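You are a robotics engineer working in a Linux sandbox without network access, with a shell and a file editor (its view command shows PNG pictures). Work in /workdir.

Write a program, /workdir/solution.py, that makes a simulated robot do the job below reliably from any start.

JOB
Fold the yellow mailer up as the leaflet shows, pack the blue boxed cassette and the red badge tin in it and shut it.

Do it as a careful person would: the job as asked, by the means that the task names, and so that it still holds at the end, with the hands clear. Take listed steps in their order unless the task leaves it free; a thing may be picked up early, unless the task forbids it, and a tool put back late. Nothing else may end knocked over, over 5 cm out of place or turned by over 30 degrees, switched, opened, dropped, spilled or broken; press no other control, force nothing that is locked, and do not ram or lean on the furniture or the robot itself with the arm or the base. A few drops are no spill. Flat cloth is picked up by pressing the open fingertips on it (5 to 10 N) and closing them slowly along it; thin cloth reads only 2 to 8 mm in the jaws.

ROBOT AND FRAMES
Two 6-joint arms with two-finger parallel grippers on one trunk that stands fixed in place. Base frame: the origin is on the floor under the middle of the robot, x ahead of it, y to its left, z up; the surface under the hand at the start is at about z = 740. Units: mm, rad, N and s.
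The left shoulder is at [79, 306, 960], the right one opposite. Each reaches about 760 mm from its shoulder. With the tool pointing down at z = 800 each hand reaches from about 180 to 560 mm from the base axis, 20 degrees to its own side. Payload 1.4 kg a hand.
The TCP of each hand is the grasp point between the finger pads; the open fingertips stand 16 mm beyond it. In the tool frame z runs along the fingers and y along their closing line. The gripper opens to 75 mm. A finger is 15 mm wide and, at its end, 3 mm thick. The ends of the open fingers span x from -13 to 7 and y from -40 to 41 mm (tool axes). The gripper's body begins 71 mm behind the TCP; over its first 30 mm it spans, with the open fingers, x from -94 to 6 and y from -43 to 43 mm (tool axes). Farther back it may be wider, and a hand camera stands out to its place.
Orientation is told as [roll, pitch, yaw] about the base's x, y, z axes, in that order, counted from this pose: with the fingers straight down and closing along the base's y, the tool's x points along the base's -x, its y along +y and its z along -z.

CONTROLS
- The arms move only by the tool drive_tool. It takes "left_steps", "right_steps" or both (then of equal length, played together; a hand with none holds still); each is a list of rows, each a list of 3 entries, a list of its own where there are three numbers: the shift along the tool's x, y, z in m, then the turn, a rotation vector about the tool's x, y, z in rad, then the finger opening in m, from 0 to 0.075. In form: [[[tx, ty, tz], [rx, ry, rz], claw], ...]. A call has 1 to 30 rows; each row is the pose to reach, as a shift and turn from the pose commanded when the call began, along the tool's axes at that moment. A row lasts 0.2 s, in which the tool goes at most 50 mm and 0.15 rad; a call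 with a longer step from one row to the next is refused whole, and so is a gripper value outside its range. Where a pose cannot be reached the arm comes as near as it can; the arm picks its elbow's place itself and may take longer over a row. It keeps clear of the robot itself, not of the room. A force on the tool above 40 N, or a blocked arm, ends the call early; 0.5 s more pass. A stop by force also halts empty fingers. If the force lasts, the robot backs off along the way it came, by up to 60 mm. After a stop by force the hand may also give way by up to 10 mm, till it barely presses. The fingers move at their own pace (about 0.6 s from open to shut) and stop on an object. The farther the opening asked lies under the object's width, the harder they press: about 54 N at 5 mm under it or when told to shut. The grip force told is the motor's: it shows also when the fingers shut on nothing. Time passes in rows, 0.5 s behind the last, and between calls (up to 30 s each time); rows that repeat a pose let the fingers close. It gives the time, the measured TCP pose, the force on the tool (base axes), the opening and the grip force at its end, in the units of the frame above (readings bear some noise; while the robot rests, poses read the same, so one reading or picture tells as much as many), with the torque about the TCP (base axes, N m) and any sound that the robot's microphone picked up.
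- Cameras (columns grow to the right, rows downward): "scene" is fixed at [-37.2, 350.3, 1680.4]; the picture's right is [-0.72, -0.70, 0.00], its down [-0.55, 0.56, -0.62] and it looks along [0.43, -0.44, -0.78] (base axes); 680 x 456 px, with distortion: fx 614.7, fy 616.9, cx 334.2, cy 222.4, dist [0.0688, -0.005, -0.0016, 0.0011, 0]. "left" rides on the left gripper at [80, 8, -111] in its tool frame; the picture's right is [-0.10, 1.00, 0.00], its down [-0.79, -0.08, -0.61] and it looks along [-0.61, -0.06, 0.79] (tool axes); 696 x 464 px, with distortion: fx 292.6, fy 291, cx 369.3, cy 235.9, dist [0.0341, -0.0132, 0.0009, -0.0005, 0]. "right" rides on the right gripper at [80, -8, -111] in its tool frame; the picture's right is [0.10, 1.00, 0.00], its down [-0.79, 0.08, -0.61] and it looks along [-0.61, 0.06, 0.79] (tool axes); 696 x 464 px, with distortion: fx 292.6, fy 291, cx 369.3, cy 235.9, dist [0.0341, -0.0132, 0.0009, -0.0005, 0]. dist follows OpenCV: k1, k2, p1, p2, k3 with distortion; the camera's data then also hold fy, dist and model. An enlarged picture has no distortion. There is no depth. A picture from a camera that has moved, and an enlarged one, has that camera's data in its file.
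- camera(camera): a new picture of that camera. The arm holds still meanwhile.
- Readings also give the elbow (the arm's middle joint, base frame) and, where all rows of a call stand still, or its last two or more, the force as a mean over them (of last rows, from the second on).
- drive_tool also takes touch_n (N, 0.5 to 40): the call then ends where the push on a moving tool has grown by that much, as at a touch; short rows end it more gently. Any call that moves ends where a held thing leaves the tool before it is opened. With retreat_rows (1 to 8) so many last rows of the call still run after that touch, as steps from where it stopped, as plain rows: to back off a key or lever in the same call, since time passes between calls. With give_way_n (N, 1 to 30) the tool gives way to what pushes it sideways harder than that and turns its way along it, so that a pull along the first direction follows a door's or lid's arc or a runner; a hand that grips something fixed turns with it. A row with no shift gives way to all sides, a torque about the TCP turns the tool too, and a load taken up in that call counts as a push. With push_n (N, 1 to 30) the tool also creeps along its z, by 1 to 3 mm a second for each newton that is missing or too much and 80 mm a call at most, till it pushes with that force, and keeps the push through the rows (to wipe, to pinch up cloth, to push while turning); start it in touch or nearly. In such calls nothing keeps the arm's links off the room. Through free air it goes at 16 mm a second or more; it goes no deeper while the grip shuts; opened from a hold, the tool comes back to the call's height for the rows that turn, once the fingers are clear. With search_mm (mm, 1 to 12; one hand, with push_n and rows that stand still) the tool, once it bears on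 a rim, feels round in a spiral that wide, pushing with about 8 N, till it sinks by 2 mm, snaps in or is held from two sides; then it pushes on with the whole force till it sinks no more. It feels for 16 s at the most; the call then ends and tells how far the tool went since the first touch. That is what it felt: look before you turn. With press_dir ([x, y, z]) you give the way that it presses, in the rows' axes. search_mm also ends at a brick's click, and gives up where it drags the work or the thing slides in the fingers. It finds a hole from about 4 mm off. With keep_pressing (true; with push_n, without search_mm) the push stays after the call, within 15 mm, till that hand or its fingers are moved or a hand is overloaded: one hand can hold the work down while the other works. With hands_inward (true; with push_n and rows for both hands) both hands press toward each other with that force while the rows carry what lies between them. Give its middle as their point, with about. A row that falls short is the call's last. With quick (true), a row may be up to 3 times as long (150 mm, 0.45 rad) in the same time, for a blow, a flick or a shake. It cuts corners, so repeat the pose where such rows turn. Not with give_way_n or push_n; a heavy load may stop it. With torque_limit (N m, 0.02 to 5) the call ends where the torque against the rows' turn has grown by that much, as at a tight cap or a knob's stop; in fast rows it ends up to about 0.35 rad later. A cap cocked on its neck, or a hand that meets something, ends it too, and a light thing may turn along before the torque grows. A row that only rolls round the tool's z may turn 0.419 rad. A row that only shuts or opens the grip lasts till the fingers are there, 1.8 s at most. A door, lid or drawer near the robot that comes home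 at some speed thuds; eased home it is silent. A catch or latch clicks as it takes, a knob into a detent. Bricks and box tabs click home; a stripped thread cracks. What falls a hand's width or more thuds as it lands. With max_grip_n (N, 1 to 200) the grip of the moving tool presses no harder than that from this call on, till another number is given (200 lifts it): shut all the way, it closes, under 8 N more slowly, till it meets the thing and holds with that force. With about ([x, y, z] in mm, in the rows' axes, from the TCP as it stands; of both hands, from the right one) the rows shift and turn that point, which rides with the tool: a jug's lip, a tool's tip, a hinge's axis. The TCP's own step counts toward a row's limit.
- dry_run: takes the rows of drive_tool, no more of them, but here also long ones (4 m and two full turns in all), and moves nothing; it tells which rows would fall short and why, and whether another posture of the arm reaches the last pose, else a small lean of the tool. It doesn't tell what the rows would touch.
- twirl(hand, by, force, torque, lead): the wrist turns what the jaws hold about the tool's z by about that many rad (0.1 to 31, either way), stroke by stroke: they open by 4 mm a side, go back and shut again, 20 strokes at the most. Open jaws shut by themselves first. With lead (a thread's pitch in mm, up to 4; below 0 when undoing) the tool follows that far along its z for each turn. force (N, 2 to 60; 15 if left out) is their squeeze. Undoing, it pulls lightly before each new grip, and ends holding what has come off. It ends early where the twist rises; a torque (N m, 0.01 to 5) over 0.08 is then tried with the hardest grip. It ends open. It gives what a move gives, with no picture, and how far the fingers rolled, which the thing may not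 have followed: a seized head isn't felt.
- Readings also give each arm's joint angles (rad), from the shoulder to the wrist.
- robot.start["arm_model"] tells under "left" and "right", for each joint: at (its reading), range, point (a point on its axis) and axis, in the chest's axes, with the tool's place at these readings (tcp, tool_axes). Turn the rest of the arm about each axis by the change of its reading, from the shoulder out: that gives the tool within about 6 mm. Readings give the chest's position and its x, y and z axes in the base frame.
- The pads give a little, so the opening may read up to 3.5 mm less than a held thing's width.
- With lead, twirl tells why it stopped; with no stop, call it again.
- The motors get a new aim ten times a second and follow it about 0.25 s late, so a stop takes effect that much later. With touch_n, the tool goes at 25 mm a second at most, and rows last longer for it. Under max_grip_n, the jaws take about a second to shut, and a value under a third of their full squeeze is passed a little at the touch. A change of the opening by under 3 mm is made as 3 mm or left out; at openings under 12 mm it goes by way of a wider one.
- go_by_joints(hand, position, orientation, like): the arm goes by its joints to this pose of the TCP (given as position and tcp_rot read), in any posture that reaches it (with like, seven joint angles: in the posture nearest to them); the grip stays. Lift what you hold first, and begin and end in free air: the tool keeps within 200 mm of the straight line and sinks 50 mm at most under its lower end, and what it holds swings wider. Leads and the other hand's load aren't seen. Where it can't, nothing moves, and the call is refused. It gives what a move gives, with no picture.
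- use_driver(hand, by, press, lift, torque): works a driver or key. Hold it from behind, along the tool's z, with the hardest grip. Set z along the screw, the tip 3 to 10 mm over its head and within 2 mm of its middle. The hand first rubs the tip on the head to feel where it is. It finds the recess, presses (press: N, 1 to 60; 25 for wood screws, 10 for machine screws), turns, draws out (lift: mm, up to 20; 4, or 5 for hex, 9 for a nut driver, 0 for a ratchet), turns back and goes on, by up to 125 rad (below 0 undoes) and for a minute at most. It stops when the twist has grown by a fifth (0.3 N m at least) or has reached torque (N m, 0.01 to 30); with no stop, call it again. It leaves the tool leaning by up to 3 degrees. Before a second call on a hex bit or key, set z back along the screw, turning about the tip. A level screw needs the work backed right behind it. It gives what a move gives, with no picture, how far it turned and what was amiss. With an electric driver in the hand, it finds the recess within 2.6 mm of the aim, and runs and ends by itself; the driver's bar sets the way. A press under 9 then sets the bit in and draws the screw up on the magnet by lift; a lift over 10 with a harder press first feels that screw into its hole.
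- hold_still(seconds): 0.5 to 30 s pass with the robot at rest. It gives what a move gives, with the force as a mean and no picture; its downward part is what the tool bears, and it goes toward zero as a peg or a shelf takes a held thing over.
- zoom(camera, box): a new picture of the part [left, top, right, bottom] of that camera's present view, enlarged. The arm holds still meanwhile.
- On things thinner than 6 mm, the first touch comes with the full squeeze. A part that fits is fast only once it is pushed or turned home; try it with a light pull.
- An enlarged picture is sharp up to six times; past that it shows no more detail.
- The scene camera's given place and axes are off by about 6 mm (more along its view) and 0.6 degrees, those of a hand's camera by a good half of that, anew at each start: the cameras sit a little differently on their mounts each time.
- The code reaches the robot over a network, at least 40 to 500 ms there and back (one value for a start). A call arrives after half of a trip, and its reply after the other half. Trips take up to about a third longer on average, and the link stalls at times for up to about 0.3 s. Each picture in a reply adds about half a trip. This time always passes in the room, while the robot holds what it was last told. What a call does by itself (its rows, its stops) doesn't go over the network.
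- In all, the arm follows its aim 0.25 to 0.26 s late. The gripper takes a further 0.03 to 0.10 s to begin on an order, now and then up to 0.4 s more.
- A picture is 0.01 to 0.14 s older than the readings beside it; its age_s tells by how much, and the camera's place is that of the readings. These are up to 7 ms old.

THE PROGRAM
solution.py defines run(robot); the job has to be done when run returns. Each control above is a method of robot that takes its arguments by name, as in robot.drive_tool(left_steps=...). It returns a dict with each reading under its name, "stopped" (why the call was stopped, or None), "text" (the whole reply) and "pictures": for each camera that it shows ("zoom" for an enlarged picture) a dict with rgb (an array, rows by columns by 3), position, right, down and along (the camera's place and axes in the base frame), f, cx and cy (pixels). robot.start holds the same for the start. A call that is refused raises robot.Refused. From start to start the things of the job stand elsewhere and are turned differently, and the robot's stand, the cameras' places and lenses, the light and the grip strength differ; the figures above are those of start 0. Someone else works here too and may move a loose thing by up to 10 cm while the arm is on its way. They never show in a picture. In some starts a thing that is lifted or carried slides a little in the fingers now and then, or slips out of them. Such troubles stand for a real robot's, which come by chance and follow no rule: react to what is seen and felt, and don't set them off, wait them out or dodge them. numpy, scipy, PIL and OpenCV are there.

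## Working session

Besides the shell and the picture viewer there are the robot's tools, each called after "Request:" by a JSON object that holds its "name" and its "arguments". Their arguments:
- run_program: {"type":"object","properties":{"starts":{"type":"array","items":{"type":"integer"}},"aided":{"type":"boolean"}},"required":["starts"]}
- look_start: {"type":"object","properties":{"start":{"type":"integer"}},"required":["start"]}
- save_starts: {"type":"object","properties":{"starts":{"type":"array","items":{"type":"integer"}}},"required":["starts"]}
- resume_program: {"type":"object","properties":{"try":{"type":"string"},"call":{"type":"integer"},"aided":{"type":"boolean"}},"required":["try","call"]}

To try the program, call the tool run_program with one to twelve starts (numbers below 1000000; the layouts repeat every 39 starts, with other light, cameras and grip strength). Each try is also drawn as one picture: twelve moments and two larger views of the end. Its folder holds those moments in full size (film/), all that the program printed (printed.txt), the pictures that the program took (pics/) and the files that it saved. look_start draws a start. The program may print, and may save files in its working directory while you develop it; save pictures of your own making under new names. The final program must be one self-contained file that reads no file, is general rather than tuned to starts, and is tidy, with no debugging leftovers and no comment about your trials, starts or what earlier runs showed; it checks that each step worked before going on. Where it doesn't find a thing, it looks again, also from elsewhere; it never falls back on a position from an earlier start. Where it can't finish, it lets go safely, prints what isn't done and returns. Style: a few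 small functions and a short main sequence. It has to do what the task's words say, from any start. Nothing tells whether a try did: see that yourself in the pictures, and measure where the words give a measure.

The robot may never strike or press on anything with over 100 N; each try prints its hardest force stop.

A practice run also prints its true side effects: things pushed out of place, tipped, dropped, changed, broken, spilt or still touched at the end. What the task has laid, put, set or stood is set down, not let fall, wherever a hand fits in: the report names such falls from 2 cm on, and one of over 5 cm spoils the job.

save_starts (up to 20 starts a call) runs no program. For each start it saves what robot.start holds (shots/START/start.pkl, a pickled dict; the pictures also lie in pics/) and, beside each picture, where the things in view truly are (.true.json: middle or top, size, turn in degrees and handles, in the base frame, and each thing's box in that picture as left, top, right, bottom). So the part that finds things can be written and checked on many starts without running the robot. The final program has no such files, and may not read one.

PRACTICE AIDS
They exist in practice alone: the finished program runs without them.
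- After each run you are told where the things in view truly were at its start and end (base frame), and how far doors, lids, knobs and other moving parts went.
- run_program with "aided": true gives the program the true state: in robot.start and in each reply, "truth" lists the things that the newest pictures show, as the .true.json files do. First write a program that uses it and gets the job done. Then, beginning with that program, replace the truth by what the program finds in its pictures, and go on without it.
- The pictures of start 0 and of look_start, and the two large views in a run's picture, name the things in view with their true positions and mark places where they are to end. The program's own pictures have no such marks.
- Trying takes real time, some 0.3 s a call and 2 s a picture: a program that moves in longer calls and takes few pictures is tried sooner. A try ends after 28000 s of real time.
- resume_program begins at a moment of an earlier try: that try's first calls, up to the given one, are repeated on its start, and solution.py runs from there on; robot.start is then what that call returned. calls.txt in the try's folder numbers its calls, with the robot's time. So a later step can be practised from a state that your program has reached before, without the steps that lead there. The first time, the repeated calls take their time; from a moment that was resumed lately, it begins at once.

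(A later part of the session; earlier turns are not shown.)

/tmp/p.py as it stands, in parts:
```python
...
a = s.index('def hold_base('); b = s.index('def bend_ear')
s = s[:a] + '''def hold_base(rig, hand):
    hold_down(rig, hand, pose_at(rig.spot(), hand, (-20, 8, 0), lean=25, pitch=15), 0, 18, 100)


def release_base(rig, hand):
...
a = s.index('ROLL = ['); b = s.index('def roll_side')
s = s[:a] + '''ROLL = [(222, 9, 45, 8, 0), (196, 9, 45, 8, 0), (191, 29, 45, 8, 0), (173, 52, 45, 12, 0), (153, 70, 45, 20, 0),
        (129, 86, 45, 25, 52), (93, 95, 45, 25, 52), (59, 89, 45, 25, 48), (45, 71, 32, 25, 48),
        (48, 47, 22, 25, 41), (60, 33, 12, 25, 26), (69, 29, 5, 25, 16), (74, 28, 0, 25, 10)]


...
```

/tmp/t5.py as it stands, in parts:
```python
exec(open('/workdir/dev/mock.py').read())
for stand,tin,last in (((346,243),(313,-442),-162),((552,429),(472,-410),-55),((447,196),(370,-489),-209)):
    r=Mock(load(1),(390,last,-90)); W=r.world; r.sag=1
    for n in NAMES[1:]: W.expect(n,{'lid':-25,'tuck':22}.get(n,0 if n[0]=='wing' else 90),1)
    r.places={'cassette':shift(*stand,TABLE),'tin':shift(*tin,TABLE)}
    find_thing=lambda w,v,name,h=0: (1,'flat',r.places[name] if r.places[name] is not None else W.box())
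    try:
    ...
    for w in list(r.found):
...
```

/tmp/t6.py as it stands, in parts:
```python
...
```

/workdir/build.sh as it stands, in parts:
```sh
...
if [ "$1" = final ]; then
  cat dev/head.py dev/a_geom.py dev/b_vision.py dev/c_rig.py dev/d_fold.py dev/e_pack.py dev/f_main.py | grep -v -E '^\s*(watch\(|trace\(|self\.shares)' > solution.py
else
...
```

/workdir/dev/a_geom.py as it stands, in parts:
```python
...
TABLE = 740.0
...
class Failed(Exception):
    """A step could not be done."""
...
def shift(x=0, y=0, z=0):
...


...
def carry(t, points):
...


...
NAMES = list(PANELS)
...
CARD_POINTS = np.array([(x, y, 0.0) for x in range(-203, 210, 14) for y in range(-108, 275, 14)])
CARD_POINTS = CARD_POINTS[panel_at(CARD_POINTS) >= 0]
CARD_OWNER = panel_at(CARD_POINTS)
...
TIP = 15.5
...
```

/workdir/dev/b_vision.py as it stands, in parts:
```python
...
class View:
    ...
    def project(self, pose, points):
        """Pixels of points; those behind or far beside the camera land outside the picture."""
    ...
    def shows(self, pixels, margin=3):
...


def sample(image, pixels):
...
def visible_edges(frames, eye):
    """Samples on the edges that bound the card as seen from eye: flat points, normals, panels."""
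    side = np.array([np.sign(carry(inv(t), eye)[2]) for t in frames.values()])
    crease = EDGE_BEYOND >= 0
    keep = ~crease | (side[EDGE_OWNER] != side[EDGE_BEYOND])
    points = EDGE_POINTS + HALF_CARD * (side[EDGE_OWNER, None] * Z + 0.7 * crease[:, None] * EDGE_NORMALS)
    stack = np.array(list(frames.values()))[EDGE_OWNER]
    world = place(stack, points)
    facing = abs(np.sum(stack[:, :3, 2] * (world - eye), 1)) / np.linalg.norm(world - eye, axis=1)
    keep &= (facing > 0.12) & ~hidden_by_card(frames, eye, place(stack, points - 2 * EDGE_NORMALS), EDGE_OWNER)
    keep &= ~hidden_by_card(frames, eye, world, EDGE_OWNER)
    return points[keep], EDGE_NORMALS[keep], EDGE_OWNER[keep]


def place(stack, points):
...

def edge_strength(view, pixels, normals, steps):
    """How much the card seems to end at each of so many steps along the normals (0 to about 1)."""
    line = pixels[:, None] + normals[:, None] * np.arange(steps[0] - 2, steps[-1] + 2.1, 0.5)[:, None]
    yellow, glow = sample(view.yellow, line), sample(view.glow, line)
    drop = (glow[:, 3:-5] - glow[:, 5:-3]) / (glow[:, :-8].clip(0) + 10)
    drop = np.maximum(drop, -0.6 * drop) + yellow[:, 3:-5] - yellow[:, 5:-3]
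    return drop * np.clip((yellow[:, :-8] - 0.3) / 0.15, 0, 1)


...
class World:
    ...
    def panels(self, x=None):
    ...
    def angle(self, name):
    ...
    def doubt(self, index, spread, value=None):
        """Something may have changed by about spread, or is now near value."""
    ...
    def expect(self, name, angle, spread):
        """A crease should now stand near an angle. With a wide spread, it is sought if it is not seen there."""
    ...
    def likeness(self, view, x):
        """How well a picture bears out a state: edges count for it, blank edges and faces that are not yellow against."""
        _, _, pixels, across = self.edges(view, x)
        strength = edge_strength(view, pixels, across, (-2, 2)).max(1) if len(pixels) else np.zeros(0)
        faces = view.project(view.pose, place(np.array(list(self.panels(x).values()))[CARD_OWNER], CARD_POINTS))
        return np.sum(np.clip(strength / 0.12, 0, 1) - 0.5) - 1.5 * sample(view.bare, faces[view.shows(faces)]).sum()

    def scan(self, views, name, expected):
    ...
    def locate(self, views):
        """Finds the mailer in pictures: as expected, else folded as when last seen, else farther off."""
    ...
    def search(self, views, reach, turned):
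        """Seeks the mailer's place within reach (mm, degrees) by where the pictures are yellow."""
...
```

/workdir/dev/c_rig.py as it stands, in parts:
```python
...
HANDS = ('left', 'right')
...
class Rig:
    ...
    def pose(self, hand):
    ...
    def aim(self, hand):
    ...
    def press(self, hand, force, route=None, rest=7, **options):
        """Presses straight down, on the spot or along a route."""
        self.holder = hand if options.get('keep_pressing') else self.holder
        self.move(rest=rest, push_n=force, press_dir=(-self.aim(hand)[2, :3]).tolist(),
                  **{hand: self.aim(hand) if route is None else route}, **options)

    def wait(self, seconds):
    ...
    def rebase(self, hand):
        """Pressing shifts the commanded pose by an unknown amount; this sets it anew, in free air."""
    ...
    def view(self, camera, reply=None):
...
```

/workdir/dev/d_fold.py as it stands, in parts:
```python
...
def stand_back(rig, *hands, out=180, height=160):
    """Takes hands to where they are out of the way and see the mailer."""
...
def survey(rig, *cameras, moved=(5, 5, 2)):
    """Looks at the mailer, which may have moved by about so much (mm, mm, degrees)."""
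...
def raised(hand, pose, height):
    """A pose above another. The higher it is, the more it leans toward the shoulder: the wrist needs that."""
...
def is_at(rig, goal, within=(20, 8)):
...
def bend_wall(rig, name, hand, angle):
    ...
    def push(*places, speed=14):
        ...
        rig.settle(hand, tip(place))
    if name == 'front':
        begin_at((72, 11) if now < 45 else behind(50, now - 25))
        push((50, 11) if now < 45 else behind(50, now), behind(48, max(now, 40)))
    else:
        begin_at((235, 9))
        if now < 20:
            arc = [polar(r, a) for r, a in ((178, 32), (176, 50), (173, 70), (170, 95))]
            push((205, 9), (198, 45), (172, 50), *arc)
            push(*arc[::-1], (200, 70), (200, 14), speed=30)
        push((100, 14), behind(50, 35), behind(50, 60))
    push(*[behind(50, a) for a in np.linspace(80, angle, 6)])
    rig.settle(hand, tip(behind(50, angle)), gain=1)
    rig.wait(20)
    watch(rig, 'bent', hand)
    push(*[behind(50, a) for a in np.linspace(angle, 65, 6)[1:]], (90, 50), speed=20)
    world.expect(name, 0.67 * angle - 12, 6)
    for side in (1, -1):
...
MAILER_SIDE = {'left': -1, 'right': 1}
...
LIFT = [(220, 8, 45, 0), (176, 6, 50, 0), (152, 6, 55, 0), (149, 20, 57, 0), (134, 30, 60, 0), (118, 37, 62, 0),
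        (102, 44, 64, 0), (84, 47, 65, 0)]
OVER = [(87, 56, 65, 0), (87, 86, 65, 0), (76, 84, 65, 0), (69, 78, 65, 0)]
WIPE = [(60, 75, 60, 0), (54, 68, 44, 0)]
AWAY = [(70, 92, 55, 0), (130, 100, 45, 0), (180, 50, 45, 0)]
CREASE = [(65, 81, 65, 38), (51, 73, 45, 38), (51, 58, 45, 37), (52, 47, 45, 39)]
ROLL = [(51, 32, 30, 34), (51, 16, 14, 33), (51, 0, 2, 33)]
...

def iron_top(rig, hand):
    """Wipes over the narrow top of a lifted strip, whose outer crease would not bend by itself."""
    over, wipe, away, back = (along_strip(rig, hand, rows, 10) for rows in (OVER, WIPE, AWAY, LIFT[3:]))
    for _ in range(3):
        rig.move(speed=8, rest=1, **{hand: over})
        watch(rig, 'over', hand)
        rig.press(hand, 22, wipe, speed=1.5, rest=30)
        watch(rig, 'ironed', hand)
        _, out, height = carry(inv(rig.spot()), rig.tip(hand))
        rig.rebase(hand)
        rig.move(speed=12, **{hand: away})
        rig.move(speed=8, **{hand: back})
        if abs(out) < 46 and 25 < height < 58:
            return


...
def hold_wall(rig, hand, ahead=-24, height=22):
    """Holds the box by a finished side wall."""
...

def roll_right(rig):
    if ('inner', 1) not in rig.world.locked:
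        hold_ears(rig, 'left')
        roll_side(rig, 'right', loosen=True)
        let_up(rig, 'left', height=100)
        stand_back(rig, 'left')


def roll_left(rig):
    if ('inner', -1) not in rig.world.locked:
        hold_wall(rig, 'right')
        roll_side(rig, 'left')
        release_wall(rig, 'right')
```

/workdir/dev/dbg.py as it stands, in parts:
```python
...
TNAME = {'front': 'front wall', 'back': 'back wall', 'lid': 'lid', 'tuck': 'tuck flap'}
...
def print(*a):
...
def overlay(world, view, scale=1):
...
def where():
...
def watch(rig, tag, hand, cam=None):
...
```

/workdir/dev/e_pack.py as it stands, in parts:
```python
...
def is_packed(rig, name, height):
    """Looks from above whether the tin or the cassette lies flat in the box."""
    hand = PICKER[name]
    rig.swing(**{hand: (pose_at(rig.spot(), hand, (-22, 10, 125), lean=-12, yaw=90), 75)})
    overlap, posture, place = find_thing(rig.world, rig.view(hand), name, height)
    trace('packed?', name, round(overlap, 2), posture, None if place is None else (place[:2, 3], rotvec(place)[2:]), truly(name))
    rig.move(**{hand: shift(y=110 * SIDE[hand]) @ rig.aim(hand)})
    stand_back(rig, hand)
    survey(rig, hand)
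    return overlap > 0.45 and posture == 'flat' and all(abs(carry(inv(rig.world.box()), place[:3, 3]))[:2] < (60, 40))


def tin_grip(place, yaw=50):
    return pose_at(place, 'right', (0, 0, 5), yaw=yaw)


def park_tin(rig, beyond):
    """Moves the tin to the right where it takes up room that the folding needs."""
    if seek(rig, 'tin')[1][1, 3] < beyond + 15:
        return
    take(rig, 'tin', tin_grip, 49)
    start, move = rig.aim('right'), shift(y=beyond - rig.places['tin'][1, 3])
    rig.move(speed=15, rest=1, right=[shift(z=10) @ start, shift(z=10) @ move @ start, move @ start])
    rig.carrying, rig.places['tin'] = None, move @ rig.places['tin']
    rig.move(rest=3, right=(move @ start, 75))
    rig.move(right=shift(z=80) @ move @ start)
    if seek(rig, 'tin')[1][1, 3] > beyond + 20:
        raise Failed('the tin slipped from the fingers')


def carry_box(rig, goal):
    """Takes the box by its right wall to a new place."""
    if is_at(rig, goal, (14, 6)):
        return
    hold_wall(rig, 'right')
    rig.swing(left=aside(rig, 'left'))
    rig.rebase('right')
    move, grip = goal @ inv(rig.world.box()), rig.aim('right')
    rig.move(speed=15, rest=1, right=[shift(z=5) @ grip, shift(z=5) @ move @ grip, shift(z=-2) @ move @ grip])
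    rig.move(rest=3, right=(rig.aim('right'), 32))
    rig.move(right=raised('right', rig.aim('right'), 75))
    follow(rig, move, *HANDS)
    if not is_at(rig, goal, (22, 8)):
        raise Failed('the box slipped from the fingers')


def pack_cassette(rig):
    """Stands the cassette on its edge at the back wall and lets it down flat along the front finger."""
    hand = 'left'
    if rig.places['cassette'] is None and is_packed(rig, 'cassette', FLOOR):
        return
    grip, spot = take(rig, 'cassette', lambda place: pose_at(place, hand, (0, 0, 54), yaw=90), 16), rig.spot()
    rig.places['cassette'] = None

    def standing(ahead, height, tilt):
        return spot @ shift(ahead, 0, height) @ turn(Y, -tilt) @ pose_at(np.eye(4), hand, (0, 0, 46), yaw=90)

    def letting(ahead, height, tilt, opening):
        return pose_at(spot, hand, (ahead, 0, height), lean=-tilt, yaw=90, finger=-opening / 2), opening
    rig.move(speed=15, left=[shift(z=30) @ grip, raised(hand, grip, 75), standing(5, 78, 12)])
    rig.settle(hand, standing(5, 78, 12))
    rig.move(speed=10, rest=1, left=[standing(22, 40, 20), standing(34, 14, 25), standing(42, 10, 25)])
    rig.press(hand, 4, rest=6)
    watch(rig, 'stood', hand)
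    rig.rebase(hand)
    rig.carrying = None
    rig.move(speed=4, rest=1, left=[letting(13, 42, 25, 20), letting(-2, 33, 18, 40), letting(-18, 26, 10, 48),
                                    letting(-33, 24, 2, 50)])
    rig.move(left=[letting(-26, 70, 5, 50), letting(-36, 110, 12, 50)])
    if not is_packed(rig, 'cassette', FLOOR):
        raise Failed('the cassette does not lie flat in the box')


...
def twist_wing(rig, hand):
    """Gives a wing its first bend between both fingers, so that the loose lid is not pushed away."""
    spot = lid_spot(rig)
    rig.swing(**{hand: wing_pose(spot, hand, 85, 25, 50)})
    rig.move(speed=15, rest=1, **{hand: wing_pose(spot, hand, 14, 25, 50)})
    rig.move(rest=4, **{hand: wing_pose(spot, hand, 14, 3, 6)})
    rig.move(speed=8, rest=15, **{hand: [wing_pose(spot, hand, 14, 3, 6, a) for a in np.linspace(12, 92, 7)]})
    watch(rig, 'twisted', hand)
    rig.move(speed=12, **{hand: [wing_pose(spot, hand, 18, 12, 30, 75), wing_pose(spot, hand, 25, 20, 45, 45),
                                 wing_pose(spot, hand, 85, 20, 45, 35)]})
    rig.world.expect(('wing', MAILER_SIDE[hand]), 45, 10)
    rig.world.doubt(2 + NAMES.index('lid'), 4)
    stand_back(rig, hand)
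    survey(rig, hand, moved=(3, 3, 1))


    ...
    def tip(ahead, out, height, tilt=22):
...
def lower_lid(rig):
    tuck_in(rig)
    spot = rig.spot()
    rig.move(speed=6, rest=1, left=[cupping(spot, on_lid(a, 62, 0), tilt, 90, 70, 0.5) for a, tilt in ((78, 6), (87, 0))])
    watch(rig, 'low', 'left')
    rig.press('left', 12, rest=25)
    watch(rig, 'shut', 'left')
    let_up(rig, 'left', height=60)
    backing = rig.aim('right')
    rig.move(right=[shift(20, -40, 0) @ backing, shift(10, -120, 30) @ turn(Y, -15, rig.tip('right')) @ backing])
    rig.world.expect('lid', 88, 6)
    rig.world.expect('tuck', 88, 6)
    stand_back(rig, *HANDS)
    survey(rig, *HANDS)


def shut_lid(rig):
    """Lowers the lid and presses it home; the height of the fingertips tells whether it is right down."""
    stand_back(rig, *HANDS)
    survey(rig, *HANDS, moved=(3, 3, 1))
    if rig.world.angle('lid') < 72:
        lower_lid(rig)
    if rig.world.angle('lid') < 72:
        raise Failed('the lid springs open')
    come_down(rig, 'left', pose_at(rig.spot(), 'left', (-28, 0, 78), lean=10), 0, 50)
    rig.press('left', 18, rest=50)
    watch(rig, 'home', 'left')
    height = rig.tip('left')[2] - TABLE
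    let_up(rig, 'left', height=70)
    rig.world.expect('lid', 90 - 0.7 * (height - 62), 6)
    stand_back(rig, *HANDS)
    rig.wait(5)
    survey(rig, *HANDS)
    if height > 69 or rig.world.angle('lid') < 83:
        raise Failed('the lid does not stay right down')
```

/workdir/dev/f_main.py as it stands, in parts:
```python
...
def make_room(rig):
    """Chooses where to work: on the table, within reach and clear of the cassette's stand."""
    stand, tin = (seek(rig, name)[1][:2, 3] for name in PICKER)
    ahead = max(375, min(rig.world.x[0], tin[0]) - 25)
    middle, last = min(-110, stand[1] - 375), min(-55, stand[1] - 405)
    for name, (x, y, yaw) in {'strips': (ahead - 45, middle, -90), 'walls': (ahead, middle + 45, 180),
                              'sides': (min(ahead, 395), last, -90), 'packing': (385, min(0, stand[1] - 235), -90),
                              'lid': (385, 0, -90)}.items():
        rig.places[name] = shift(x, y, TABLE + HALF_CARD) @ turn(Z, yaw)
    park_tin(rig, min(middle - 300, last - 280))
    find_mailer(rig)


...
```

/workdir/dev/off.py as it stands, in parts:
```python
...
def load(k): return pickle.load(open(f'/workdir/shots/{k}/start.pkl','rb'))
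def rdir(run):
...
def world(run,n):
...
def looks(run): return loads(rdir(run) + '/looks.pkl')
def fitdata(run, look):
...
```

```bash
cd /workdir; cp -r dev bak/dev_063; python3 - <<'E'
import re
def sub(path, a, b):
    s=open(path).read(); assert s.count(a)==1, (path,a,s.count(a)); open(path,'w').write(s.replace(a,b))
D='dev/d_fold.py'
sub(D,"""        (102, 44, 64, 0), (84, 47, 65, 0)]
OVER = [(87, 56, 65, 0),""","""        (102, 44, 64, 0)]
OVER = [(84, 47, 65, 0), (87, 56, 65, 0),""")
sub(D,"CREASE = [(65, 81, 65, 38),","CREASE = [(88, 79, 65, 38), (65, 81, 65, 38),")
sub(D,"""    iron_top(rig, hand)
    rig.move(speed=8, **{hand: crease[:2]})
    watch(rig, 'raised', hand)
    rig.move(speed=5, rest=1, **{hand: crease[2:]})
    watch(rig, 'bent', hand)
""","""    iron_top(rig, hand)
    rig.move(speed=5, **{hand: crease[:3]})
    watch(rig, 'raised', hand)
    if np.linalg.norm(rig.tip(hand) - carry(crease[2][0], (1.5, 0, TIP))) > 11:
        raise Failed('the outer wall does not come upright')
    rig.move(speed=5, rest=1, **{hand: crease[3:]})
    watch(rig, 'bent', hand)
""")
sub(D,"""        rig.rebase(hand)
        if rig.clicks >= 2:
            return
        rig.move(**{hand: shift(z=22) @ pose})
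""","""        rig.rebase(hand)
        if rig.clicks >= 2:
            return
        if rig.tip(hand)[2] < TABLE + 45:
            break
        rig.move(**{hand: shift(z=22) @ pose})
""")
sub(D,"""            push((205, 9), (198, 45), (172, 50), *arc)
""","""            under, over = (np.interp(world.angle('tuck'), (22, 32), reach) for reach in ((205, 182), (198, 176)))
            push((under, 9), (over, 45), (172, 50), *arc)
""")
sub(D,"""    if ('inner', -1) not in rig.world.locked:
        hold_wall(rig, 'right')
""","""    if ('inner', -1) not in rig.world.locked:
        carry_box(rig, rig.places['left side'], 30)
        hold_wall(rig, 'right')
""")
C='dev/c_rig.py'
sub(C,"""        self.move(rest=rest, push_n=force, press_dir=(-self.aim(hand)[2, :3]).tolist(),
                  **{hand: self.aim(hand) if route is None else route}, **options)
""","""        stopped = self.move(rest=rest, push_n=force, press_dir=(-self.aim(hand)[2, :3]).tolist(),
                            **{hand: self.aim(hand) if route is None else route}, **options)
        if stopped and route is not None and options.get('keep_pressing'):
            self.press(hand, force, **options)
""")
P='dev/e_pack.py'
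sub(P,"""    start, move = rig.aim('right'), shift(y=beyond - rig.places['tin'][1, 3])
""","""    x, y = rig.places['tin'][:2, 3]
    start, move = rig.aim('right'), shift(min(470 - x, 0), beyond - y)
""")
sub(P,"""    rig.move(right=shift(z=80) @ move @ start)
""","""    rig.move(right=raised('right', move @ start, 80))
""")
# move carry_box to d_fold
s=open(P).read()
m=re.search(r"def carry_box.*?\n\n\n",s,re.S); cb=m.group(0); open(P,'w').write(s.replace(cb,''))
cb=cb.replace("def carry_box(rig, goal):","def carry_box(rig, goal, within=14):").replace("if is_at(rig, goal, (14, 6)):","if is_at(rig, goal, (within, 2 + within / 3.5)):")
sub(D,"def roll_right(rig):",cb+"def roll_right(rig):")
sub(P,"""    rig.world.doubt(2 + NAMES.index('lid'), 4)
    stand_back(rig, hand)
    survey(rig, hand, moved=(3, 3, 1))""","""    rig.world.doubt(2 + NAMES.index('lid'), 4)
    stand_back(rig, hand)
    survey(rig, *HANDS, moved=(3, 3, 1))""")
sub(P,"""    stand_back(rig, hand)
    survey(rig, hand, moved=(4, 4, 2))


def fold_wing(rig, hand):
    name = ('wing', MAILER_SIDE[hand])
    if rig.world.angle(name) > 88:
        return
""","""    stand_back(rig, hand)
    survey(rig, *HANDS, moved=(4, 4, 2))


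def check_wings(rig):
    \"\"\"Looks anew at the wings with both hands, and gives the smaller of their angles.\"\"\"
    wings = [('wing', side) for side in (1, -1)]
    for name in wings:
        rig.world.expect(name, rig.world.angle(name), 6)
    stand_back(rig, *HANDS)
    survey(rig, *HANDS, moved=(3, 3, 1))
    return min(map(rig.world.angle, wings))


def fold_wing(rig, hand, least=88):
    name = ('wing', MAILER_SIDE[hand])
    if rig.world.angle(name) > least:
        return
    carry_box(rig, rig.places['lid'], 30)
""")
sub(P,"""    stand_back(rig, *HANDS)
    survey(rig, *HANDS, moved=(3, 3, 1))
    if rig.world.angle('lid') < 72:
        lower_lid(rig)
""","""    check_wings(rig)
    if rig.world.angle('lid') < 20:
        for hand in HANDS:
            fold_wing(rig, hand, 83)
        carry_box(rig, rig.places['lid'], 30)
    if rig.world.angle('lid') < 72:
        lower_lid(rig)
""")
sub(P,"""    stand_back(rig, *HANDS)
    rig.wait(5)
    survey(rig, *HANDS)
    if height > 69""","""    rig.wait(5)
    if check_wings(rig) < 45:
        raise Failed('a wing is outside')
    if height > 69""")
M='dev/f_main.py'
sub(M,"""                              'sides': (min(ahead, 395), last, -90), 'packing': (385, min(0, stand[1] - 235), -90),
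                              'lid': (385, 0, -90)}.items():""","""                              'sides': (min(ahead, 395), min(-55, last + 55), -90), 'left side': (min(ahead, 395), last, -90),
                              'packing': (385, min(0, stand[1] - 235), -90), 'lid': (385, 0, -90)}.items():""")
E
./build.sh "WATCH=True"; python3 /tmp/t6.py 2>&1 | tail -5; python3 /tmp/t5.py 2>&1 | tail -8; ./lg 063:7 "right wing" 200 | tail -42
```

```text
lift_strip:377<roll_side:404 l:body/cassette=-9
time 288.90000000000003 pics 4
410 -229
FAILED the left hand cannot reach [ 424. -149.  778.]
time 4.0 pics 0
Traceback (most recent call last):
  File "/tmp/t5.py", line 10, in <module>
    fold_wing(r,'left'); fold_wing(r,'right'); r.least=0; shut_lid(r)
    ~~~~~~~~~^^^^^^^^^^
  File "e_pack", line 205, in fold_wing
KeyError: 'lid'
[644] STEP bending the right wing t=1164.1
[649] look r [79, 14] 0s box [390 5 -91] err [2 9 1] topR 91/83!
[655] twisted r tips [66 -73 114 66 -68 114] lead [-1 -1 -0] F [-3 -4 0] gap 5.5 winR=94 topR=83 innR=96 topL=86 innL=94
[658] look r [77, 76, 13, 13] 1s box [393 5 -90] err [3 9 2] winR 104/52! topR 91/83!
[662] STEP shutting the lid t=1201.9
[665] look lr [79, 79] 1s box [393 5 -90] err [4 9 2] winR 92/52! topR 91/83!
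[669] look l [86] 0s box [391 5 -91] err [5 8 2] winR 91/52! topR 91/83!
[695] cupped l tips [-31 -15 74 12 -16 95] lead [-27 -6 -25] F [-4 4 27] gap 48.0 lid=25 tuck=86 winR=49 topR=86 topL=86
[697] low l tips [-40 -21 76 29 -20 88] lead [-38 2 -18] F [-2 3 21] gap 70.3 lid=26 tuck=93 winR=47 topR=86 topL=86
[699] shut l tips [-47 -22 83 23 -22 92] lead [-31 4 -24] F [1 1 16] gap 70.3 tuck=93 winR=46 topR=86 topL=86
[705] look lr [29, 23, 66, 67] 6s box [346 12 -94] err [2 9 1] lid -0 tuck 117 winR 91/46!
[705] PROBLEM the lid springs open shut_lid:1555 t=1265.6
[712] look lr [70, 70] 1s box [349 10 -94] err [5 7 1] winR 91/46!
[715] look lr [71, 71] 1s box [349 10 -94] err [5 7 1] winR 91/46!
[720] look l [80, 7] 0s box [346 11 -95] err [5 7 1] winR 91/46!
[746] cupped l tips [-39 -18 70 4 -19 84] lead [1 -1 0] F [2 -2 -0] gap 45.1 lid=-5 tuck=53 winR=45 topR=86 topL=86
[748] low l tips [-69 -24 66 1 -24 69] lead [-9 6 -4] F [-4 5 2] gap 69.6 lid=-6 winR=32 topR=86 topL=86
[750] shut l tips [-74 -21 41 -5 -21 42] lead [-3 3 22] F [-2 3 14] gap 69.1 lid=-13 winR=16 topR=86 topL=86
[756] look lr [76, 76, 76, 76] 10s box [356 19 -89] err [4 7 1] lid -2 tuck 54/53 winR 92/32!
[756] PROBLEM the lid springs open shut_lid:1555 t=1342.0
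[763] look lr [77, 77] 1s box [356 20 -89] err [4 8 1] winR 91/32!
[766] look lr [76, 76] 1s box [356 20 -89] err [4 8 1] winR 92/32!
[771] look l [76, 10] 0s box [353 21 -90] err [5 8 1] winR 92/32!
[797] cupped l tips [-44 -20 67 -1 -20 83] lead [-9 9 -7] F [2 -4 5] gap 45.4 lid=72 tuck=126 winR=-12 topR=95 innR=85 topL=86
[799] low l tips [-64 -21 67 7 -21 72] lead [-14 3 -6] F [-3 4 6] gap 70.3 lid=83 tuck=96 winR=-22 topR=95 innR=85 topL=86
[801] shut l tips [-66 -21 65 4 -21 69] lead [-12 3 -3] F [-0 2 15] gap 70.1 lid=89 tuck=91 winR=-27 topR=95 innR=85 topL=86
[807] look lr [70, 70, 70, 70] 8s box [348 22 -90] err [4 8 2] lid 83 tuck 86 winR 92/-21! innR 91/85!
[812] home l tips [-33 1 62 -33 1 62] lead [5 -1 24] F [1 4 19] gap 0.0 lid=91 winR=-57 topR=95 topL=86
[818] look lr [70, 70] 3s box [348 21 -90] err [4 7 2] lid 86 winR 92/-27! innR 91/85!
DONE 1456.8
```

```bash
cd /workdir; cat dev/off.py; cat /tmp/t5.py; cat /tmp/e3.py
```

```text
"""offline helpers: exec the dev modules, load a start"""
import pickle, sys, glob, os
for f in ('a_geom','b_vision','c_rig','d_fold','e_pack','f_main'):
    exec(compile(open(f'/workdir/dev/{f}.py').read(), f, 'exec'))
_src = open('/workdir/dev/dbg.py').read()
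exec(_src[:_src.index('class Spy')].replace("open('log.txt', 'a') if __name__ != '__main__' else None", 'None').replace('def print(', 'def _print('))
def trace(*a): pass
def watch(*a, **k): pass
def truly(*a): pass
def load(k): return pickle.load(open(f'/workdir/shots/{k}/start.pkl','rb'))
def rdir(run):
    a, b = run.split(':') if ':' in run else (run, None)
    return sorted(glob.glob(f'/workdir/runs/{a}_start{b}' if b else f'/workdir/runs/{a}*'))[-1]
def moves(run): return loads(rdir(run) + '/moves.pkl')
def jacobian(ch,q):
    links=ch.links(q); now=links[-1]@ch.tool
    axes=np.array([t[:3,:3]@a for t,a in zip(links,ch.axes)])
    arms=now[:3,3]-np.array([carry(t,p) for t,p in zip(links,ch.points)])
    return np.hstack([np.cross(axes,arms)/1000,axes]).T
_ST = {}
def states(run):
    if run not in _ST: _ST[run] = {n: (w, r) for n, w, r in loads(rdir(run) + '/states.pkl')}
    return _ST[run]
def blank(run): return World(pickle.load(open(rdir(run) + '/start.pkl','rb')))
def world(run,n):
    W=blank(run); W.__dict__.update(states(run)[n][0]); return W
def show(run,calls,hand=None,local=True):
    for m in moves(run):
        if m['n'] in calls:
            W=world(run,m['n']-1)
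            B=inv(W.box()@turn(Z,-90*np.round(W.x[2]/90))) if local else shift(z=-740)
            for h in ([hand] if hand else m['moved']):
                P=B@W.tool(h,m['joints'][h]); A=B@W.tool(h,m['command'][h]); g=m['raw'][h+'_finger_gap']/2
                print(m['n'],h[0],'tips',carry(P,[(1.5,-g,TIP),(1.5,g,TIP)]).ravel().round(),'lead',(carry(A,(0,0,TIP))-carry(P,(0,0,TIP))).round(),rotvec(A@inv(P)).round(),'F',np.round(m['raw'][h+'_ft_force']),m['opts'].get('push_n',''),m['out'] or '')
def picture(run, camera, pic):
    f = f'{rdir(run)}/pics/{pic["call"]:03d}_{camera}.png'
    if not os.path.exists(f): return pickle.load(open(rdir(run) + '/start.pkl','rb'))['pictures'][camera]
    return pic | {'rgb': cv2.imread(f)[..., ::-1]}
def looks(run): return loads(rdir(run) + '/looks.pkl')
def fitdata(run, look):
    if isinstance(look, int): look = [l for l in looks(run) if l[0] == look][-1]
    n, before, args, x, ok = look
    W = blank(run); W.__dict__.update(copy.deepcopy(before)); truth = {}
    for a in args: truth.update(a[1].get('truth', {}))
    return W, [W.masked(View(c, picture(run, c, p), j, g)) for c, p, j, g in args], truth
exec(open('/workdir/dev/mock.py').read())
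for stand,tin,last in (((346,243),(313,-442),-162),((552,429),(472,-410),-55),((447,196),(370,-489),-209)):
    r=Mock(load(1),(390,last,-90)); W=r.world; r.sag=1
    for n in NAMES[1:]: W.expect(n,{'lid':-25,'tuck':22}.get(n,0 if n[0]=='wing' else 90),1)
    r.places={'cassette':shift(*stand,TABLE),'tin':shift(*tin,TABLE)}
    find_thing=lambda w,v,name,h=0: (1,'flat',r.places[name] if r.places[name] is not None else W.box())
    try:
        r.least=9; stand_back(r,*HANDS); carry_box(r,shift(385,min(0,stand[1]-235),741.4)@turn(Z,-90))
        r.least=16; pack_cassette(r); r.least=49; pack_tin(r); r.least=9
        fold_wing(r,'left'); fold_wing(r,'right'); r.least=0; shut_lid(r)
    except Failed as e: print('FAILED',e)
    for w in list(r.found):
        if w.startswith(('tuck_in','track','squeeze_wing','twist_wing','shut_lid')): r.found[w]={a:b for a,b in r.found[w].items() if not any(t in a for t in ('wing','lid','tuck'))}
    r.report(3)
exec(open('/workdir/dev/off.py').read())
run=sys.argv[1]
for n,before,args,x,ok in looks(run):
    if int(sys.argv[2])<=n<=int(sys.argv[3]):
        seen={}
        for a in args: seen.update(a[1].get('truth',{}))
        print(n,' '.join(f'{short(k)}={x[2+NAMES.index(k)]:.0f}/'+(f'{seen[TNAME[k]]["now"]:.0f}' if TNAME[k] in seen else '?') for k in ('back','lid','tuck',('wing',-1),('wing',1))))
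```

View /workdir/runs/063_start7/fit0665.jpg

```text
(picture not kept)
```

```bash
cd /workdir; cat > /tmp/w1.py <<'E'
exec(open('/workdir/dev/off.py').read())
from multiprocessing import Pool
def job(a):
    run,k=a
    L=looks(run)[k]; out=[]
    for prior in (None,95,45):
        W,views,truth=fitdata(run,L)
        for s in (1,-1): W.expect(('wing',s),W.angle(('wing',s)) if prior is None else prior,6)
        ok=W.locate(views)
        out.append(' '.join(f'{W.angle(("wing",s)):4.0f}' for s in (-1,1))+('' if ok else 'X'))
    t=lambda n: f'{truth[TNAME[n]]["now"]:4.0f}' if TNAME[n] in truth else '   ?'
    return f'{run} {L[0]} lid {W.angle("lid"):4.0f}/{t("lid")} true {t(("wing",-1))} {t(("wing",1))} | '+' | '.join(out)
jobs=[]
for d in sorted(glob.glob('/workdir/runs/06[123]_start*')):
    run=d.split('/')[-1].replace('_start',':')
    if not os.path.exists(d+'/looks.pkl'): continue
    for k,L in enumerate(looks(run)):
        if len(L[2])==2 and ('inner',-1) in L[1]['locked'] and max(L[3][2+NAMES.index(('wing',s))] for s in (1,-1))>20: jobs.append((run,k))
print(len(jobs))
with Pool(os.cpu_count()) as p:
    for s in p.map(job,jobs[:70]): print(s)
E
nproc; time OMP_NUM_THREADS=1 python3 /tmp/w1.py
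```

```text
2
38
062:15 700 lid  -25/   ? true  101  102 |  103  100X |   95   95X |   45   45X
062:15 744 lid   90/   ? true  101  101 |  103  102X |   95   95X |   45   45X
062:19 616 lid  -28/   ? true  102   -0 |  101   -1X |   95   95X |   45   45X
062:19 631 lid  -28/   ? true  102   -0 |  101   -1X |   95   95X |   45   45X
062:19 644 lid  -28/   ? true  102   -0 |  101   -1X |   95   95X |   45   45X
062:19 657 lid  -28/   ? true  102   -0 |  101   -1X |   95   95X |   45   45X
062:2 572 lid  -28/   ? true  101   -1 |  100   -1X |   95   95X |   45   45X
062:2 586 lid  -28/   ? true  101   -1 |  100   -1X |   95   95X |   45   45X
062:2 599 lid  -28/   ? true  101   -1 |   99   -1X |   95   95X |   45   45X
062:2 613 lid  -27/   ? true  101   -1 |   99   -1X |   95   95X |   45   45X
062:3 579 lid  -25/   ? true  102   -0 |  101   -1X |   95   95X |   45   45X
062:3 592 lid  -25/   ? true  102   -0 |  101   -1X |   95   95X |   45   45X
062:3 605 lid  -25/   ? true  102   -0 |  101   -1X |   95   95X |   45   45X
062:3 619 lid  -24/   ? true  102   -0 |  101   -0X |   95   95X |   45   45X
062:5 635 lid  -27/   ? true  102   -0 |  103   -1X |   95   95X |   45   45X
062:5 648 lid  -26/   ? true  102   -0 |  102   -1X |   95   95X |   45   45X
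062:5 661 lid  -26/   ? true  102   -0 |  102   -1X |   95   95X |   45   45X
062:5 696 lid  -27/   ? true  102  102 |  102   -0 |  102   -0 |  102   -1
062:5 739 lid   90/   ? true  102  102 |  103  102X |   95   95X |   45   45X
063:2 602 lid  -16/   ? true    ?    ? |   97   96X |   95   95X |   45   45X
063:2 644 lid   88/  -4 true   33   40 |   97   87X |   95   95X |   45   45X
063:2 651 lid   -2/   ? true   33   40 |   97   88X |   95   95X |   45   45X
063:2 654 lid   -2/   ? true   33   40 |   97   88X |   95   95X |   45   45X
063:2 663 lid   -2/   ? true   33   40 |   34   40 |   34   40 |   33   40
063:2 666 lid   -2/   ? true   33   40 |   97   88X |   95   95X |   45   45X
063:2 675 lid   -2/   ? true   33   40 |   97   88X |   95   95X |   45   45X
063:2 678 lid   -2/   ? true   33   40 |   97   88X |   95   95X |   45   45X
063:2 687 lid   -2/   ? true   33   40 |   98   89X |   95   95X |   45   45X
063:2 690 lid   -2/   ? true   33   40 |   98   89X |   95   95X |   45   45X
063:7 665 lid  -22/   ? true   97   52 |   96  104X |   95   95X |   45   45X
063:7 705 lid   88/   ? true   96   46 |   96   91X |   95   95X |   45   45X
063:7 712 lid   -0/   ? true   96   46 |   97   91X |   95   95X |   45   45X
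063:7 715 lid   -0/   ? true   96   46 |   95   91X |   95   95X |   45   45X
063:7 756 lid   88/   ? true   94   32 |   95   91X |   95   95X |   45   45X
063:7 763 lid   -2/   ? true   94   32 |   93   92X |   95   95X |   45   45X
063:7 766 lid   -2/   ? true   94   32 |   93   91X |   95   95X |   45   45X
063:7 807 lid   88/   ? true   94  -21 |   93   92X |   95   95X |   45   45X
063:7 818 lid   89/   ? true   94  -27 |   93   92X |   95   95X |   45   45X
real	1m36.191s
user	3m6.499s
sys	0m2.322s
```

```bash
cd /workdir; ls runs/063_start7/pics | wc -l; ls runs/063_start7/pics | tail -5; ls runs/063_start2/pics | tail -8; du -sh runs/063_start7; df -h /workdir | tail -1; ls runs/063_start7 | grep -v fit | head -20
```

```text
298
876_left.png
881_left.json
881_left.png
882_right.json
882_right.png
749_left.json
749_left.png
750_right.json
750_right.png
752_left.json
752_left.png
753_right.json
753_right.png
106M	runs/063_start7
/dev/vda        252G  5.7G   76G   7% /
calls.txt
film
film.png
log.txt
looks.pkl
moves.pkl
pics
printed.txt
solution.py
start.pkl
states.pkl
steps.pkl
```

```bash
cd /workdir; head -12 runs/063_start7/calls.txt | cut -c1-150; tail -12 runs/063_start7/calls.txt | cut -c1-150; ls runs/063_start7/pics | grep png | tr '\n' ' ' | cut -c1-900; echo; python3 - <<'E'
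exec(open('/workdir/dev/off.py').read())
print([(a[1].get('call'),a[0][0]) for L in looks('063:7') for a in L[2]][:60])
E
```

```text
1 7.5 s drive_tool
2 7.7 s camera
3 8.0 s camera
4 11.1 s drive_tool
5 11.3 s camera
6 11.5 s camera
7 15.1 s drive_tool
8 15.2 s camera
9 15.5 s camera
10 18.7 s drive_tool
11 21.0 s drive_tool
12 21.2 s camera
807 1424.0 s camera
808 1433.8 s drive_tool
809 1435.3 s drive_tool
810 1442.0 s drive_tool
811 1446.8 s drive_tool
812 1447.0 s camera
813 1448.4 s drive_tool
814 1449.3 s go_by_joints
815 1451.2 s drive_tool
816 1456.8 s hold_still
817 1457.0 s camera
818 1457.3 s camera
000_left.png 000_right.png 000_scene.png 003_left.png 004_right.png 006_left.png 007_right.png 010_left.png 011_right.png 015_left.png 018_right.png 022_right.png 025_right.png 029_right.png 034_right.png 041_right.png 044_left.png 045_right.png 053_right.png 059_right.png 069_left.png 076_left.png 083_left.png 099_left.png 105_right.png 117_right.png 121_right.png 133_right.png 141_right.png 146_right.png 152_right.png 164_right.png 167_right.png 179_right.png 186_right.png 199_right.png 204_right.png 217_right.png 226_right.png 240_right.png 246_right.png 258_right.png 261_right.png 274_right.png 282_right.png 286_right.png 291_right.png 304_right.png 307_right.png 319_right.png 322_right.png 333_right.png 336_right.png 349_right.png 355_right.png 362_right.png 367_right.png 379_right.png 385_right.png 398_right.png 404_left.png 405_right.png 411_left.png 422_left.png 428_left.png 429_

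[(0, 's'), (0, 'l'), (0, 'r'), (2, 'l'), (3, 'r'), (5, 'l'), (6, 'r'), (8, 'l'), (9, 'r'), (36, 'l'), (37, 'r'), (43, 'r'), (48, 'r'), (56, 'l'), (62, 'l'), (68, 'l'), (81, 'l'), (86, 'r'), (96, 'r'), (99, 'r'), (109, 'r'), (116, 'r'), (121, 'r'), (126, 'r'), (136, 'r'), (139, 'r'), (149, 'r'), (155, 'r'), (167, 'r'), (172, 'r'), (184, 'r'), (192, 'r'), (205, 'r'), (210, 'r'), (221, 'r'), (224, 'r'), (236, 'r'), (243, 'r'), (247, 'r'), (252, 'r'), (264, 'r'), (267, 'r'), (278, 'r'), (281, 'r'), (291, 'r'), (294, 'r'), (306, 'r'), (312, 'r'), (318, 'r'), (323, 'r'), (334, 'r'), (340, 'r'), (357, 'l'), (358, 'r'), (364, 'l'), (380, 'l'), (381, 'r'), (392, 'l'), (393, 'r'), (400, 'l')]
```

```bash
cd /workdir; python3 - <<'E'
s=open('dev/off.py').read()
a=s.index("    f = f'{rdir(run)}/pics/"); b=s.index("    return pic | ")
s=s[:a]+"""    if not pic['call']: return pickle.load(open(rdir(run) + '/start.pkl','rb'))['pictures'][camera]
    calls = [int(l.split()[0]) for l in open(rdir(run) + '/calls.txt') if l.split()[-1] in ('camera', 'zoom')]
    files = sorted((f for f in glob.glob(rdir(run) + '/pics/*.png') if int(os.path.basename(f).split('_')[0])), key=lambda f: int(os.path.basename(f).split('_')[0]))
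    f = files[len(files) - len(calls) + calls.index(pic['call'])]
    assert camera in f, (f, camera)
"""+s[b:]
open('dev/off.py','w').write(s)
E
time OMP_NUM_THREADS=1 python3 /tmp/w1.py
```

```text
38
062:15 700 lid  -26/   ? true  101  102 |  103  102 |  102  102 |  103  102
062:15 744 lid   82/   ? true  101  101 |  104  102 |  117  104 |  117  117
062:19 616 lid  -28/   ? true  102   -0 |  101   -0 |  101   -0 |  101   -0
062:19 631 lid  -28/   ? true  102   -0 |  101   -1 |  101   -1 |  101   -1
062:19 644 lid  -28/   ? true  102   -0 |  101   -0 |  101   -0 |  101   -0
062:19 657 lid  -28/   ? true  102   -0 |  101   -0 |  101   -0 |  101   -1
062:2 572 lid  -28/   ? true  101   -1 |  100   -1 |  100   -1 |  100   -1
062:2 586 lid  -28/   ? true  101   -1 |  100   -1 |  100   -1 |  100   -1
062:2 599 lid  -27/   ? true  101   -1 |  100   -1 |  100   -1 |  100   -1
062:2 613 lid  -27/   ? true  101   -1 |  100   -1 |  100   -1 |  100   -1
062:3 579 lid  -25/   ? true  102   -0 |  101   -0 |  101   -0 |  101   -1
062:3 592 lid  -25/   ? true  102   -0 |  101   -0 |  101   -0 |  101   -0
062:3 605 lid  -25/   ? true  102   -0 |  101   -0 |  101   -0 |  101   -0
062:3 619 lid  -25/   ? true  102   -0 |  101   -0 |  101   -0 |  101   -0
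062:5 635 lid  -27/   ? true  102   -0 |  102   -1 |  102   -1 |  102   -1
062:5 648 lid  -27/   ? true  102   -0 |  102   -1 |  102   -1 |  102   -1
062:5 661 lid  -27/   ? true  102   -0 |  102   -0 |  102   -1 |  102   -1
062:5 696 lid  -27/   ? true  102  102 |  103  102 |  103  102 |  103  102
062:5 739 lid   82/   ? true  102  102 |  103  103 |  112  101 |  119  118
063:2 602 lid  -16/   ? true    ?    ? |   43   58 |   43   58 |   43   54
063:2 644 lid   -3/  -4 true   33   40 |  101   40 |   32   40 |   37   41
063:2 651 lid   -2/   ? true   33   40 |   95   39 |   95   39 |   36   39
063:2 654 lid   -2/   ? true   33   40 |   98   39 |   98   39 |   36   40
063:2 663 lid   -2/   ? true   33   40 |   96   39 |   96   39 |   37   40
063:2 666 lid   -2/   ? true   33   40 |  101   40 |   99   40 |   36   40
063:2 675 lid   -3/   ? true   33   40 |   98   40 |   97   40 |   37   40
063:2 678 lid   -2/   ? true   33   40 |   99   40 |   98   40 |   36   40
063:2 687 lid   -2/   ? true   33   40 |   98   40 |   97   40 |   98   40
063:2 690 lid   -2/   ? true   33   40 |  100   40 |   98   40 |   37   40
063:7 665 lid  -22/   ? true   97   52 |   96   71 |   96   72 |   96   50
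063:7 705 lid   -0/   ? true   96   46 |   97   48 |   97   48 |   97   45
063:7 712 lid   -0/   ? true   96   46 |   95   45 |   95   45 |   95   44
063:7 715 lid   -0/   ? true   96   46 |   95   44 |   95   44 |   95   44
063:7 756 lid   -1/   ? true   94   32 |   92   32 |   92   32 |   91   32
063:7 763 lid   -2/   ? true   94   32 |   92   32 |   93   32 |   93   32
063:7 766 lid   -2/   ? true   94   32 |   93   32 |   93   32 |   93   32
063:7 807 lid   83/   ? true   94  -21 |  119  -19 |  119  -19 |  119  -19
063:7 818 lid   85/   ? true   94  -27 |   93  -18 |   95  -17 |  116  -17
real	3m12.274s
user	5m54.138s
sys	0m1.160s
```

```bash
cd /workdir; cat > /tmp/w2.py <<'E'
exec(open('/workdir/dev/off.py').read())
run,n=sys.argv[1],int(sys.argv[2])
W,views,truth=fitdata(run,n)
for s in (1,-1): W.expect(('wing',s),W.angle(('wing',s)),6)
print(W.locate(views),W.shares,W.x[3:19])
for s in (-1,1):
    i=2+NAMES.index(('wing',s))
    for v in views:
        print(s,v.camera,[round(W.likeness(v,np.where(np.arange(49)==i,a,W.x))-W.likeness(v,W.x)) for a in range(-12,120,8)])
ims=[overlay(W,v,2) for v in views]
cv2.imwrite('/tmp/o.jpg',np.hstack([ims[0][60:660,200:900],ims[1][60:660,600:1300]]))
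E
python3 /tmp/w2.py 063:2 651
```

```text
True [73, 73] [89.4 89.4 -2.2 73.1 89.8 90.  38.8 91.2 89.9 90.1 89.9 90.2 95.1 91.  90.3 90.3]
-1 left [-52, -48, -45, -43, -35, -22, -15, -12, -11, -9, -7, -7, -1, 0, -3, -7, -7]
-1 right [0, 1, 2, 3, 11, 15, 14, 10, 5, -4, -4, -2, -2, -1, 0, 0, -3]
1 left [-11, -16, -16, -17, -14, -7, 0, -2, -14, -20, -21, -24, -26, -28, -27, -22, -20]
1 right [-27, -27, -27, -27, -20, -18, 1, -1, -12, -8, -8, -11, -12, -11, -10, -11, -12]
```

View /tmp/o.jpg

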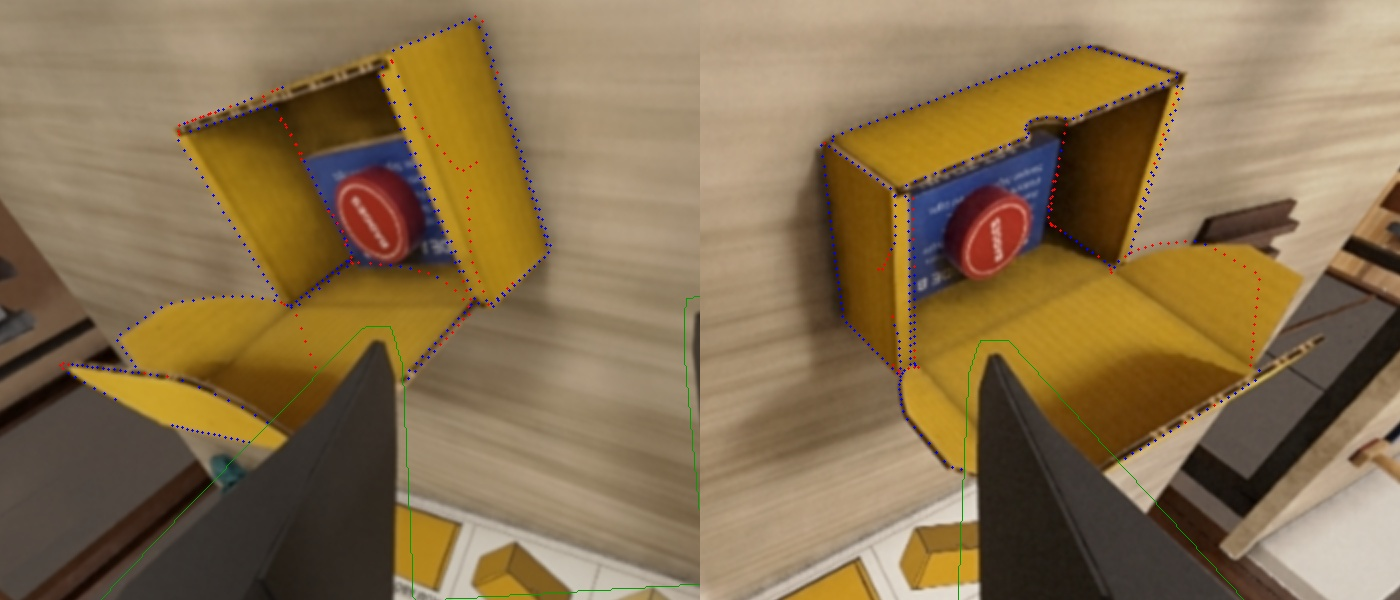

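```bash
cd /workdir; python3 - <<'E'
def sub(path, a, b):
    s=open(path).read(); assert s.count(a)==1, (path,a,s.count(a)); open(path,'w').write(s.replace(a,b))
sub('dev/b_vision.py',"""        faces = view.project(view.pose, place(np.array(list(self.panels(x).values()))[CARD_OWNER], CARD_POINTS))
        return np.sum(np.clip(strength / 0.12, 0, 1) - 0.5) - 1.5 * sample(view.bare, faces[view.shows(faces)]).sum()
""","""        stack = np.array(list(self.panels(x).values()))[CARD_OWNER]
        points = place(stack, CARD_POINTS)
        faces, weight = view.project(view.pose, points), np.minimum(4 * facing(stack, points, view.pose[:3, 3]), 1.5)
        return np.sum(np.clip(strength / 0.12, 0, 1) - 0.5) - np.sum(weight * sample(view.bare, faces) * view.shows(faces))
""")
sub('dev/b_vision.py',"""    facing = abs(np.sum(stack[:, :3, 2] * (world - eye), 1)) / np.linalg.norm(world - eye, axis=1)
    keep &= (facing > 0.12) & ~hidden""","""    keep &= (facing(stack, world, eye) > 0.12) & ~hidden""")
sub('dev/b_vision.py',"""def edge_strength(""","""def facing(stack, points, eye):
    \"\"\"How squarely the panels are seen at these points: 1 head-on, 0 edge-on.\"\"\"
    return abs(np.sum(stack[:, :3, 2] * (points - eye), 1)) / np.linalg.norm(points - eye, axis=1)


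def edge_strength(""")
sub('dev/e_pack.py',"rig.world.angle('lid') < 83:","rig.world.angle('lid') < 79:")
E
python3 /tmp/w2.py 063:2 651;python3 /tmp/w2.py 063:2 687; python3 /tmp/w2.py 063:7 665; python3 /tmp/w2.py 063:7 658
sed -i "s/    find_thing=lambda/    r.places['lid']=shift(385,0,741.4)@turn(Z,-90)\n    find_thing=lambda/" /tmp/t5.py; cat /tmp/t6.py
```

```text
True [73, 73] [89.4 89.4 -2.2 73.1 89.8 90.  38.8 91.2 89.9 90.1 89.9 90.2 95.1 91.  90.3 90.3]
-1 left [-52, -48, -45, -41, -28, -16, -15, -12, -11, -9, -7, -7, -1, 0, -3, -7, -7]
-1 right [0, 1, 2, 3, 11, 15, 14, 10, 5, -4, -4, -2, -2, -1, 0, 0, -3]
1 left [-11, -16, -16, -17, -14, -7, 0, -2, -14, -20, -21, -24, -26, -28, -27, -22, -20]
1 right [-27, -27, -27, -27, -20, -18, 1, -1, -12, -8, -8, -11, -12, -11, -10, -11, -12]
True [76, 75] [89.3 89.4 -2.5 73.4 89.7 89.9 39.7 91.2 90.1 90.4 89.8 90.2 98.1 91.  90.7 90.6]
-1 left [-47, -46, -46, -42, -31, -17, -16, -13, -13, -9, -8, -8, -1, 1, -1, -6, -5]
-1 right [-3, -2, -2, 0, 5, 13, 13, 9, 6, 1, 1, 0, 2, 1, -1, -2, -5]
1 left [-13, -16, -18, -17, -14, -9, 0, -1, -12, -18, -22, -24, -27, -30, -28, -23, -20]
1 right [-27, -27, -27, -27, -21, -17, 1, 0, -11, -8, -9, -13, -13, -12, -11, -12, -13]
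True [82] [ 88.7  89.  -22.4  28.6  89.8  90.   71.4  91.1  90.6  90.9  90.   90.   95.9  90.   90.   90. ]
-1 left [-53, -50, -48, -48, -48, -46, -42, -27, -16, -16, -11, -10, -7, 0, 1, 0, -4]
-1 right [-14, -12, -12, -6, -3, -11, -16, -21, -22, -22, -21, -18, -10, 0, 0, -11, -15]
1 left [-17, -14, -14, -13, -12, -8, 0, 0, 0, 0, 0, 0, -4, -6, -11, -15, -17]
1 right [-38, -37, -37, -37, -35, -34, -29, -12, -3, -3, 1, 1, 1, 8, 7, 6, 5]
True [77, 77, 16, 16] [ 88.7  89.  -21.8  28.4  89.8  90.  104.2  91.1  90.6  90.9  90.   90.   95.8  90.   90.   90. ]
-1 right [-17, -15, -10, -4, 0, -4, -7, -11, -13, -13, -13, -13, -11, 0, -3, -14, -18]
1 right [-51, -49, -47, -47, -46, -44, -41, -26, -13, -13, -8, -9, -8, -1, 0, -1, -1]
exec(open('/workdir/dev/mock.py').read())
for stand,x,last in (((346,243),375,-162),((552,429),395,-55),((447,196),375,-209),((447,196),410,-229)):
    r=Mock(load(1),(x,last,-90),stand); W=r.world; r.sag=1; r.holder=None
    for n in NAMES[1:]: W.expect(n,{'lid':-25,'tuck':22}.get(n,{'wing':0,'outer':0,'top':0,'inner':25}.get(n[0],90)),1)
    print(x,last)
    try:
        r.least=0; stand_back(r,*HANDS); hold_ears(r,'left'); r.least=8.5; roll_side(r,'right',True); let_up(r,'left'); stand_back(r,'left')
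        hold_wall(r,'right'); r.least=0; r.least=8.5; roll_side(r,'left')
    except Failed as e: print('FAILED',e)
    for w in list(r.found):
        r.found[w]={a:b for a,b in r.found[w].items() if not any(t in a for t in ('inner','outer','top','finger/'))}
    r.report(-10)Traceback (most recent call last):
  File "/tmp/w2.py", line 11, in <module>
    cv2.imwrite('/tmp/o.jpg',np.hstack([ims[0][60:660,200:900],ims[1][60:660,600:1300]]))
                                                               ~~~^^^
IndexError: list index out of range
```

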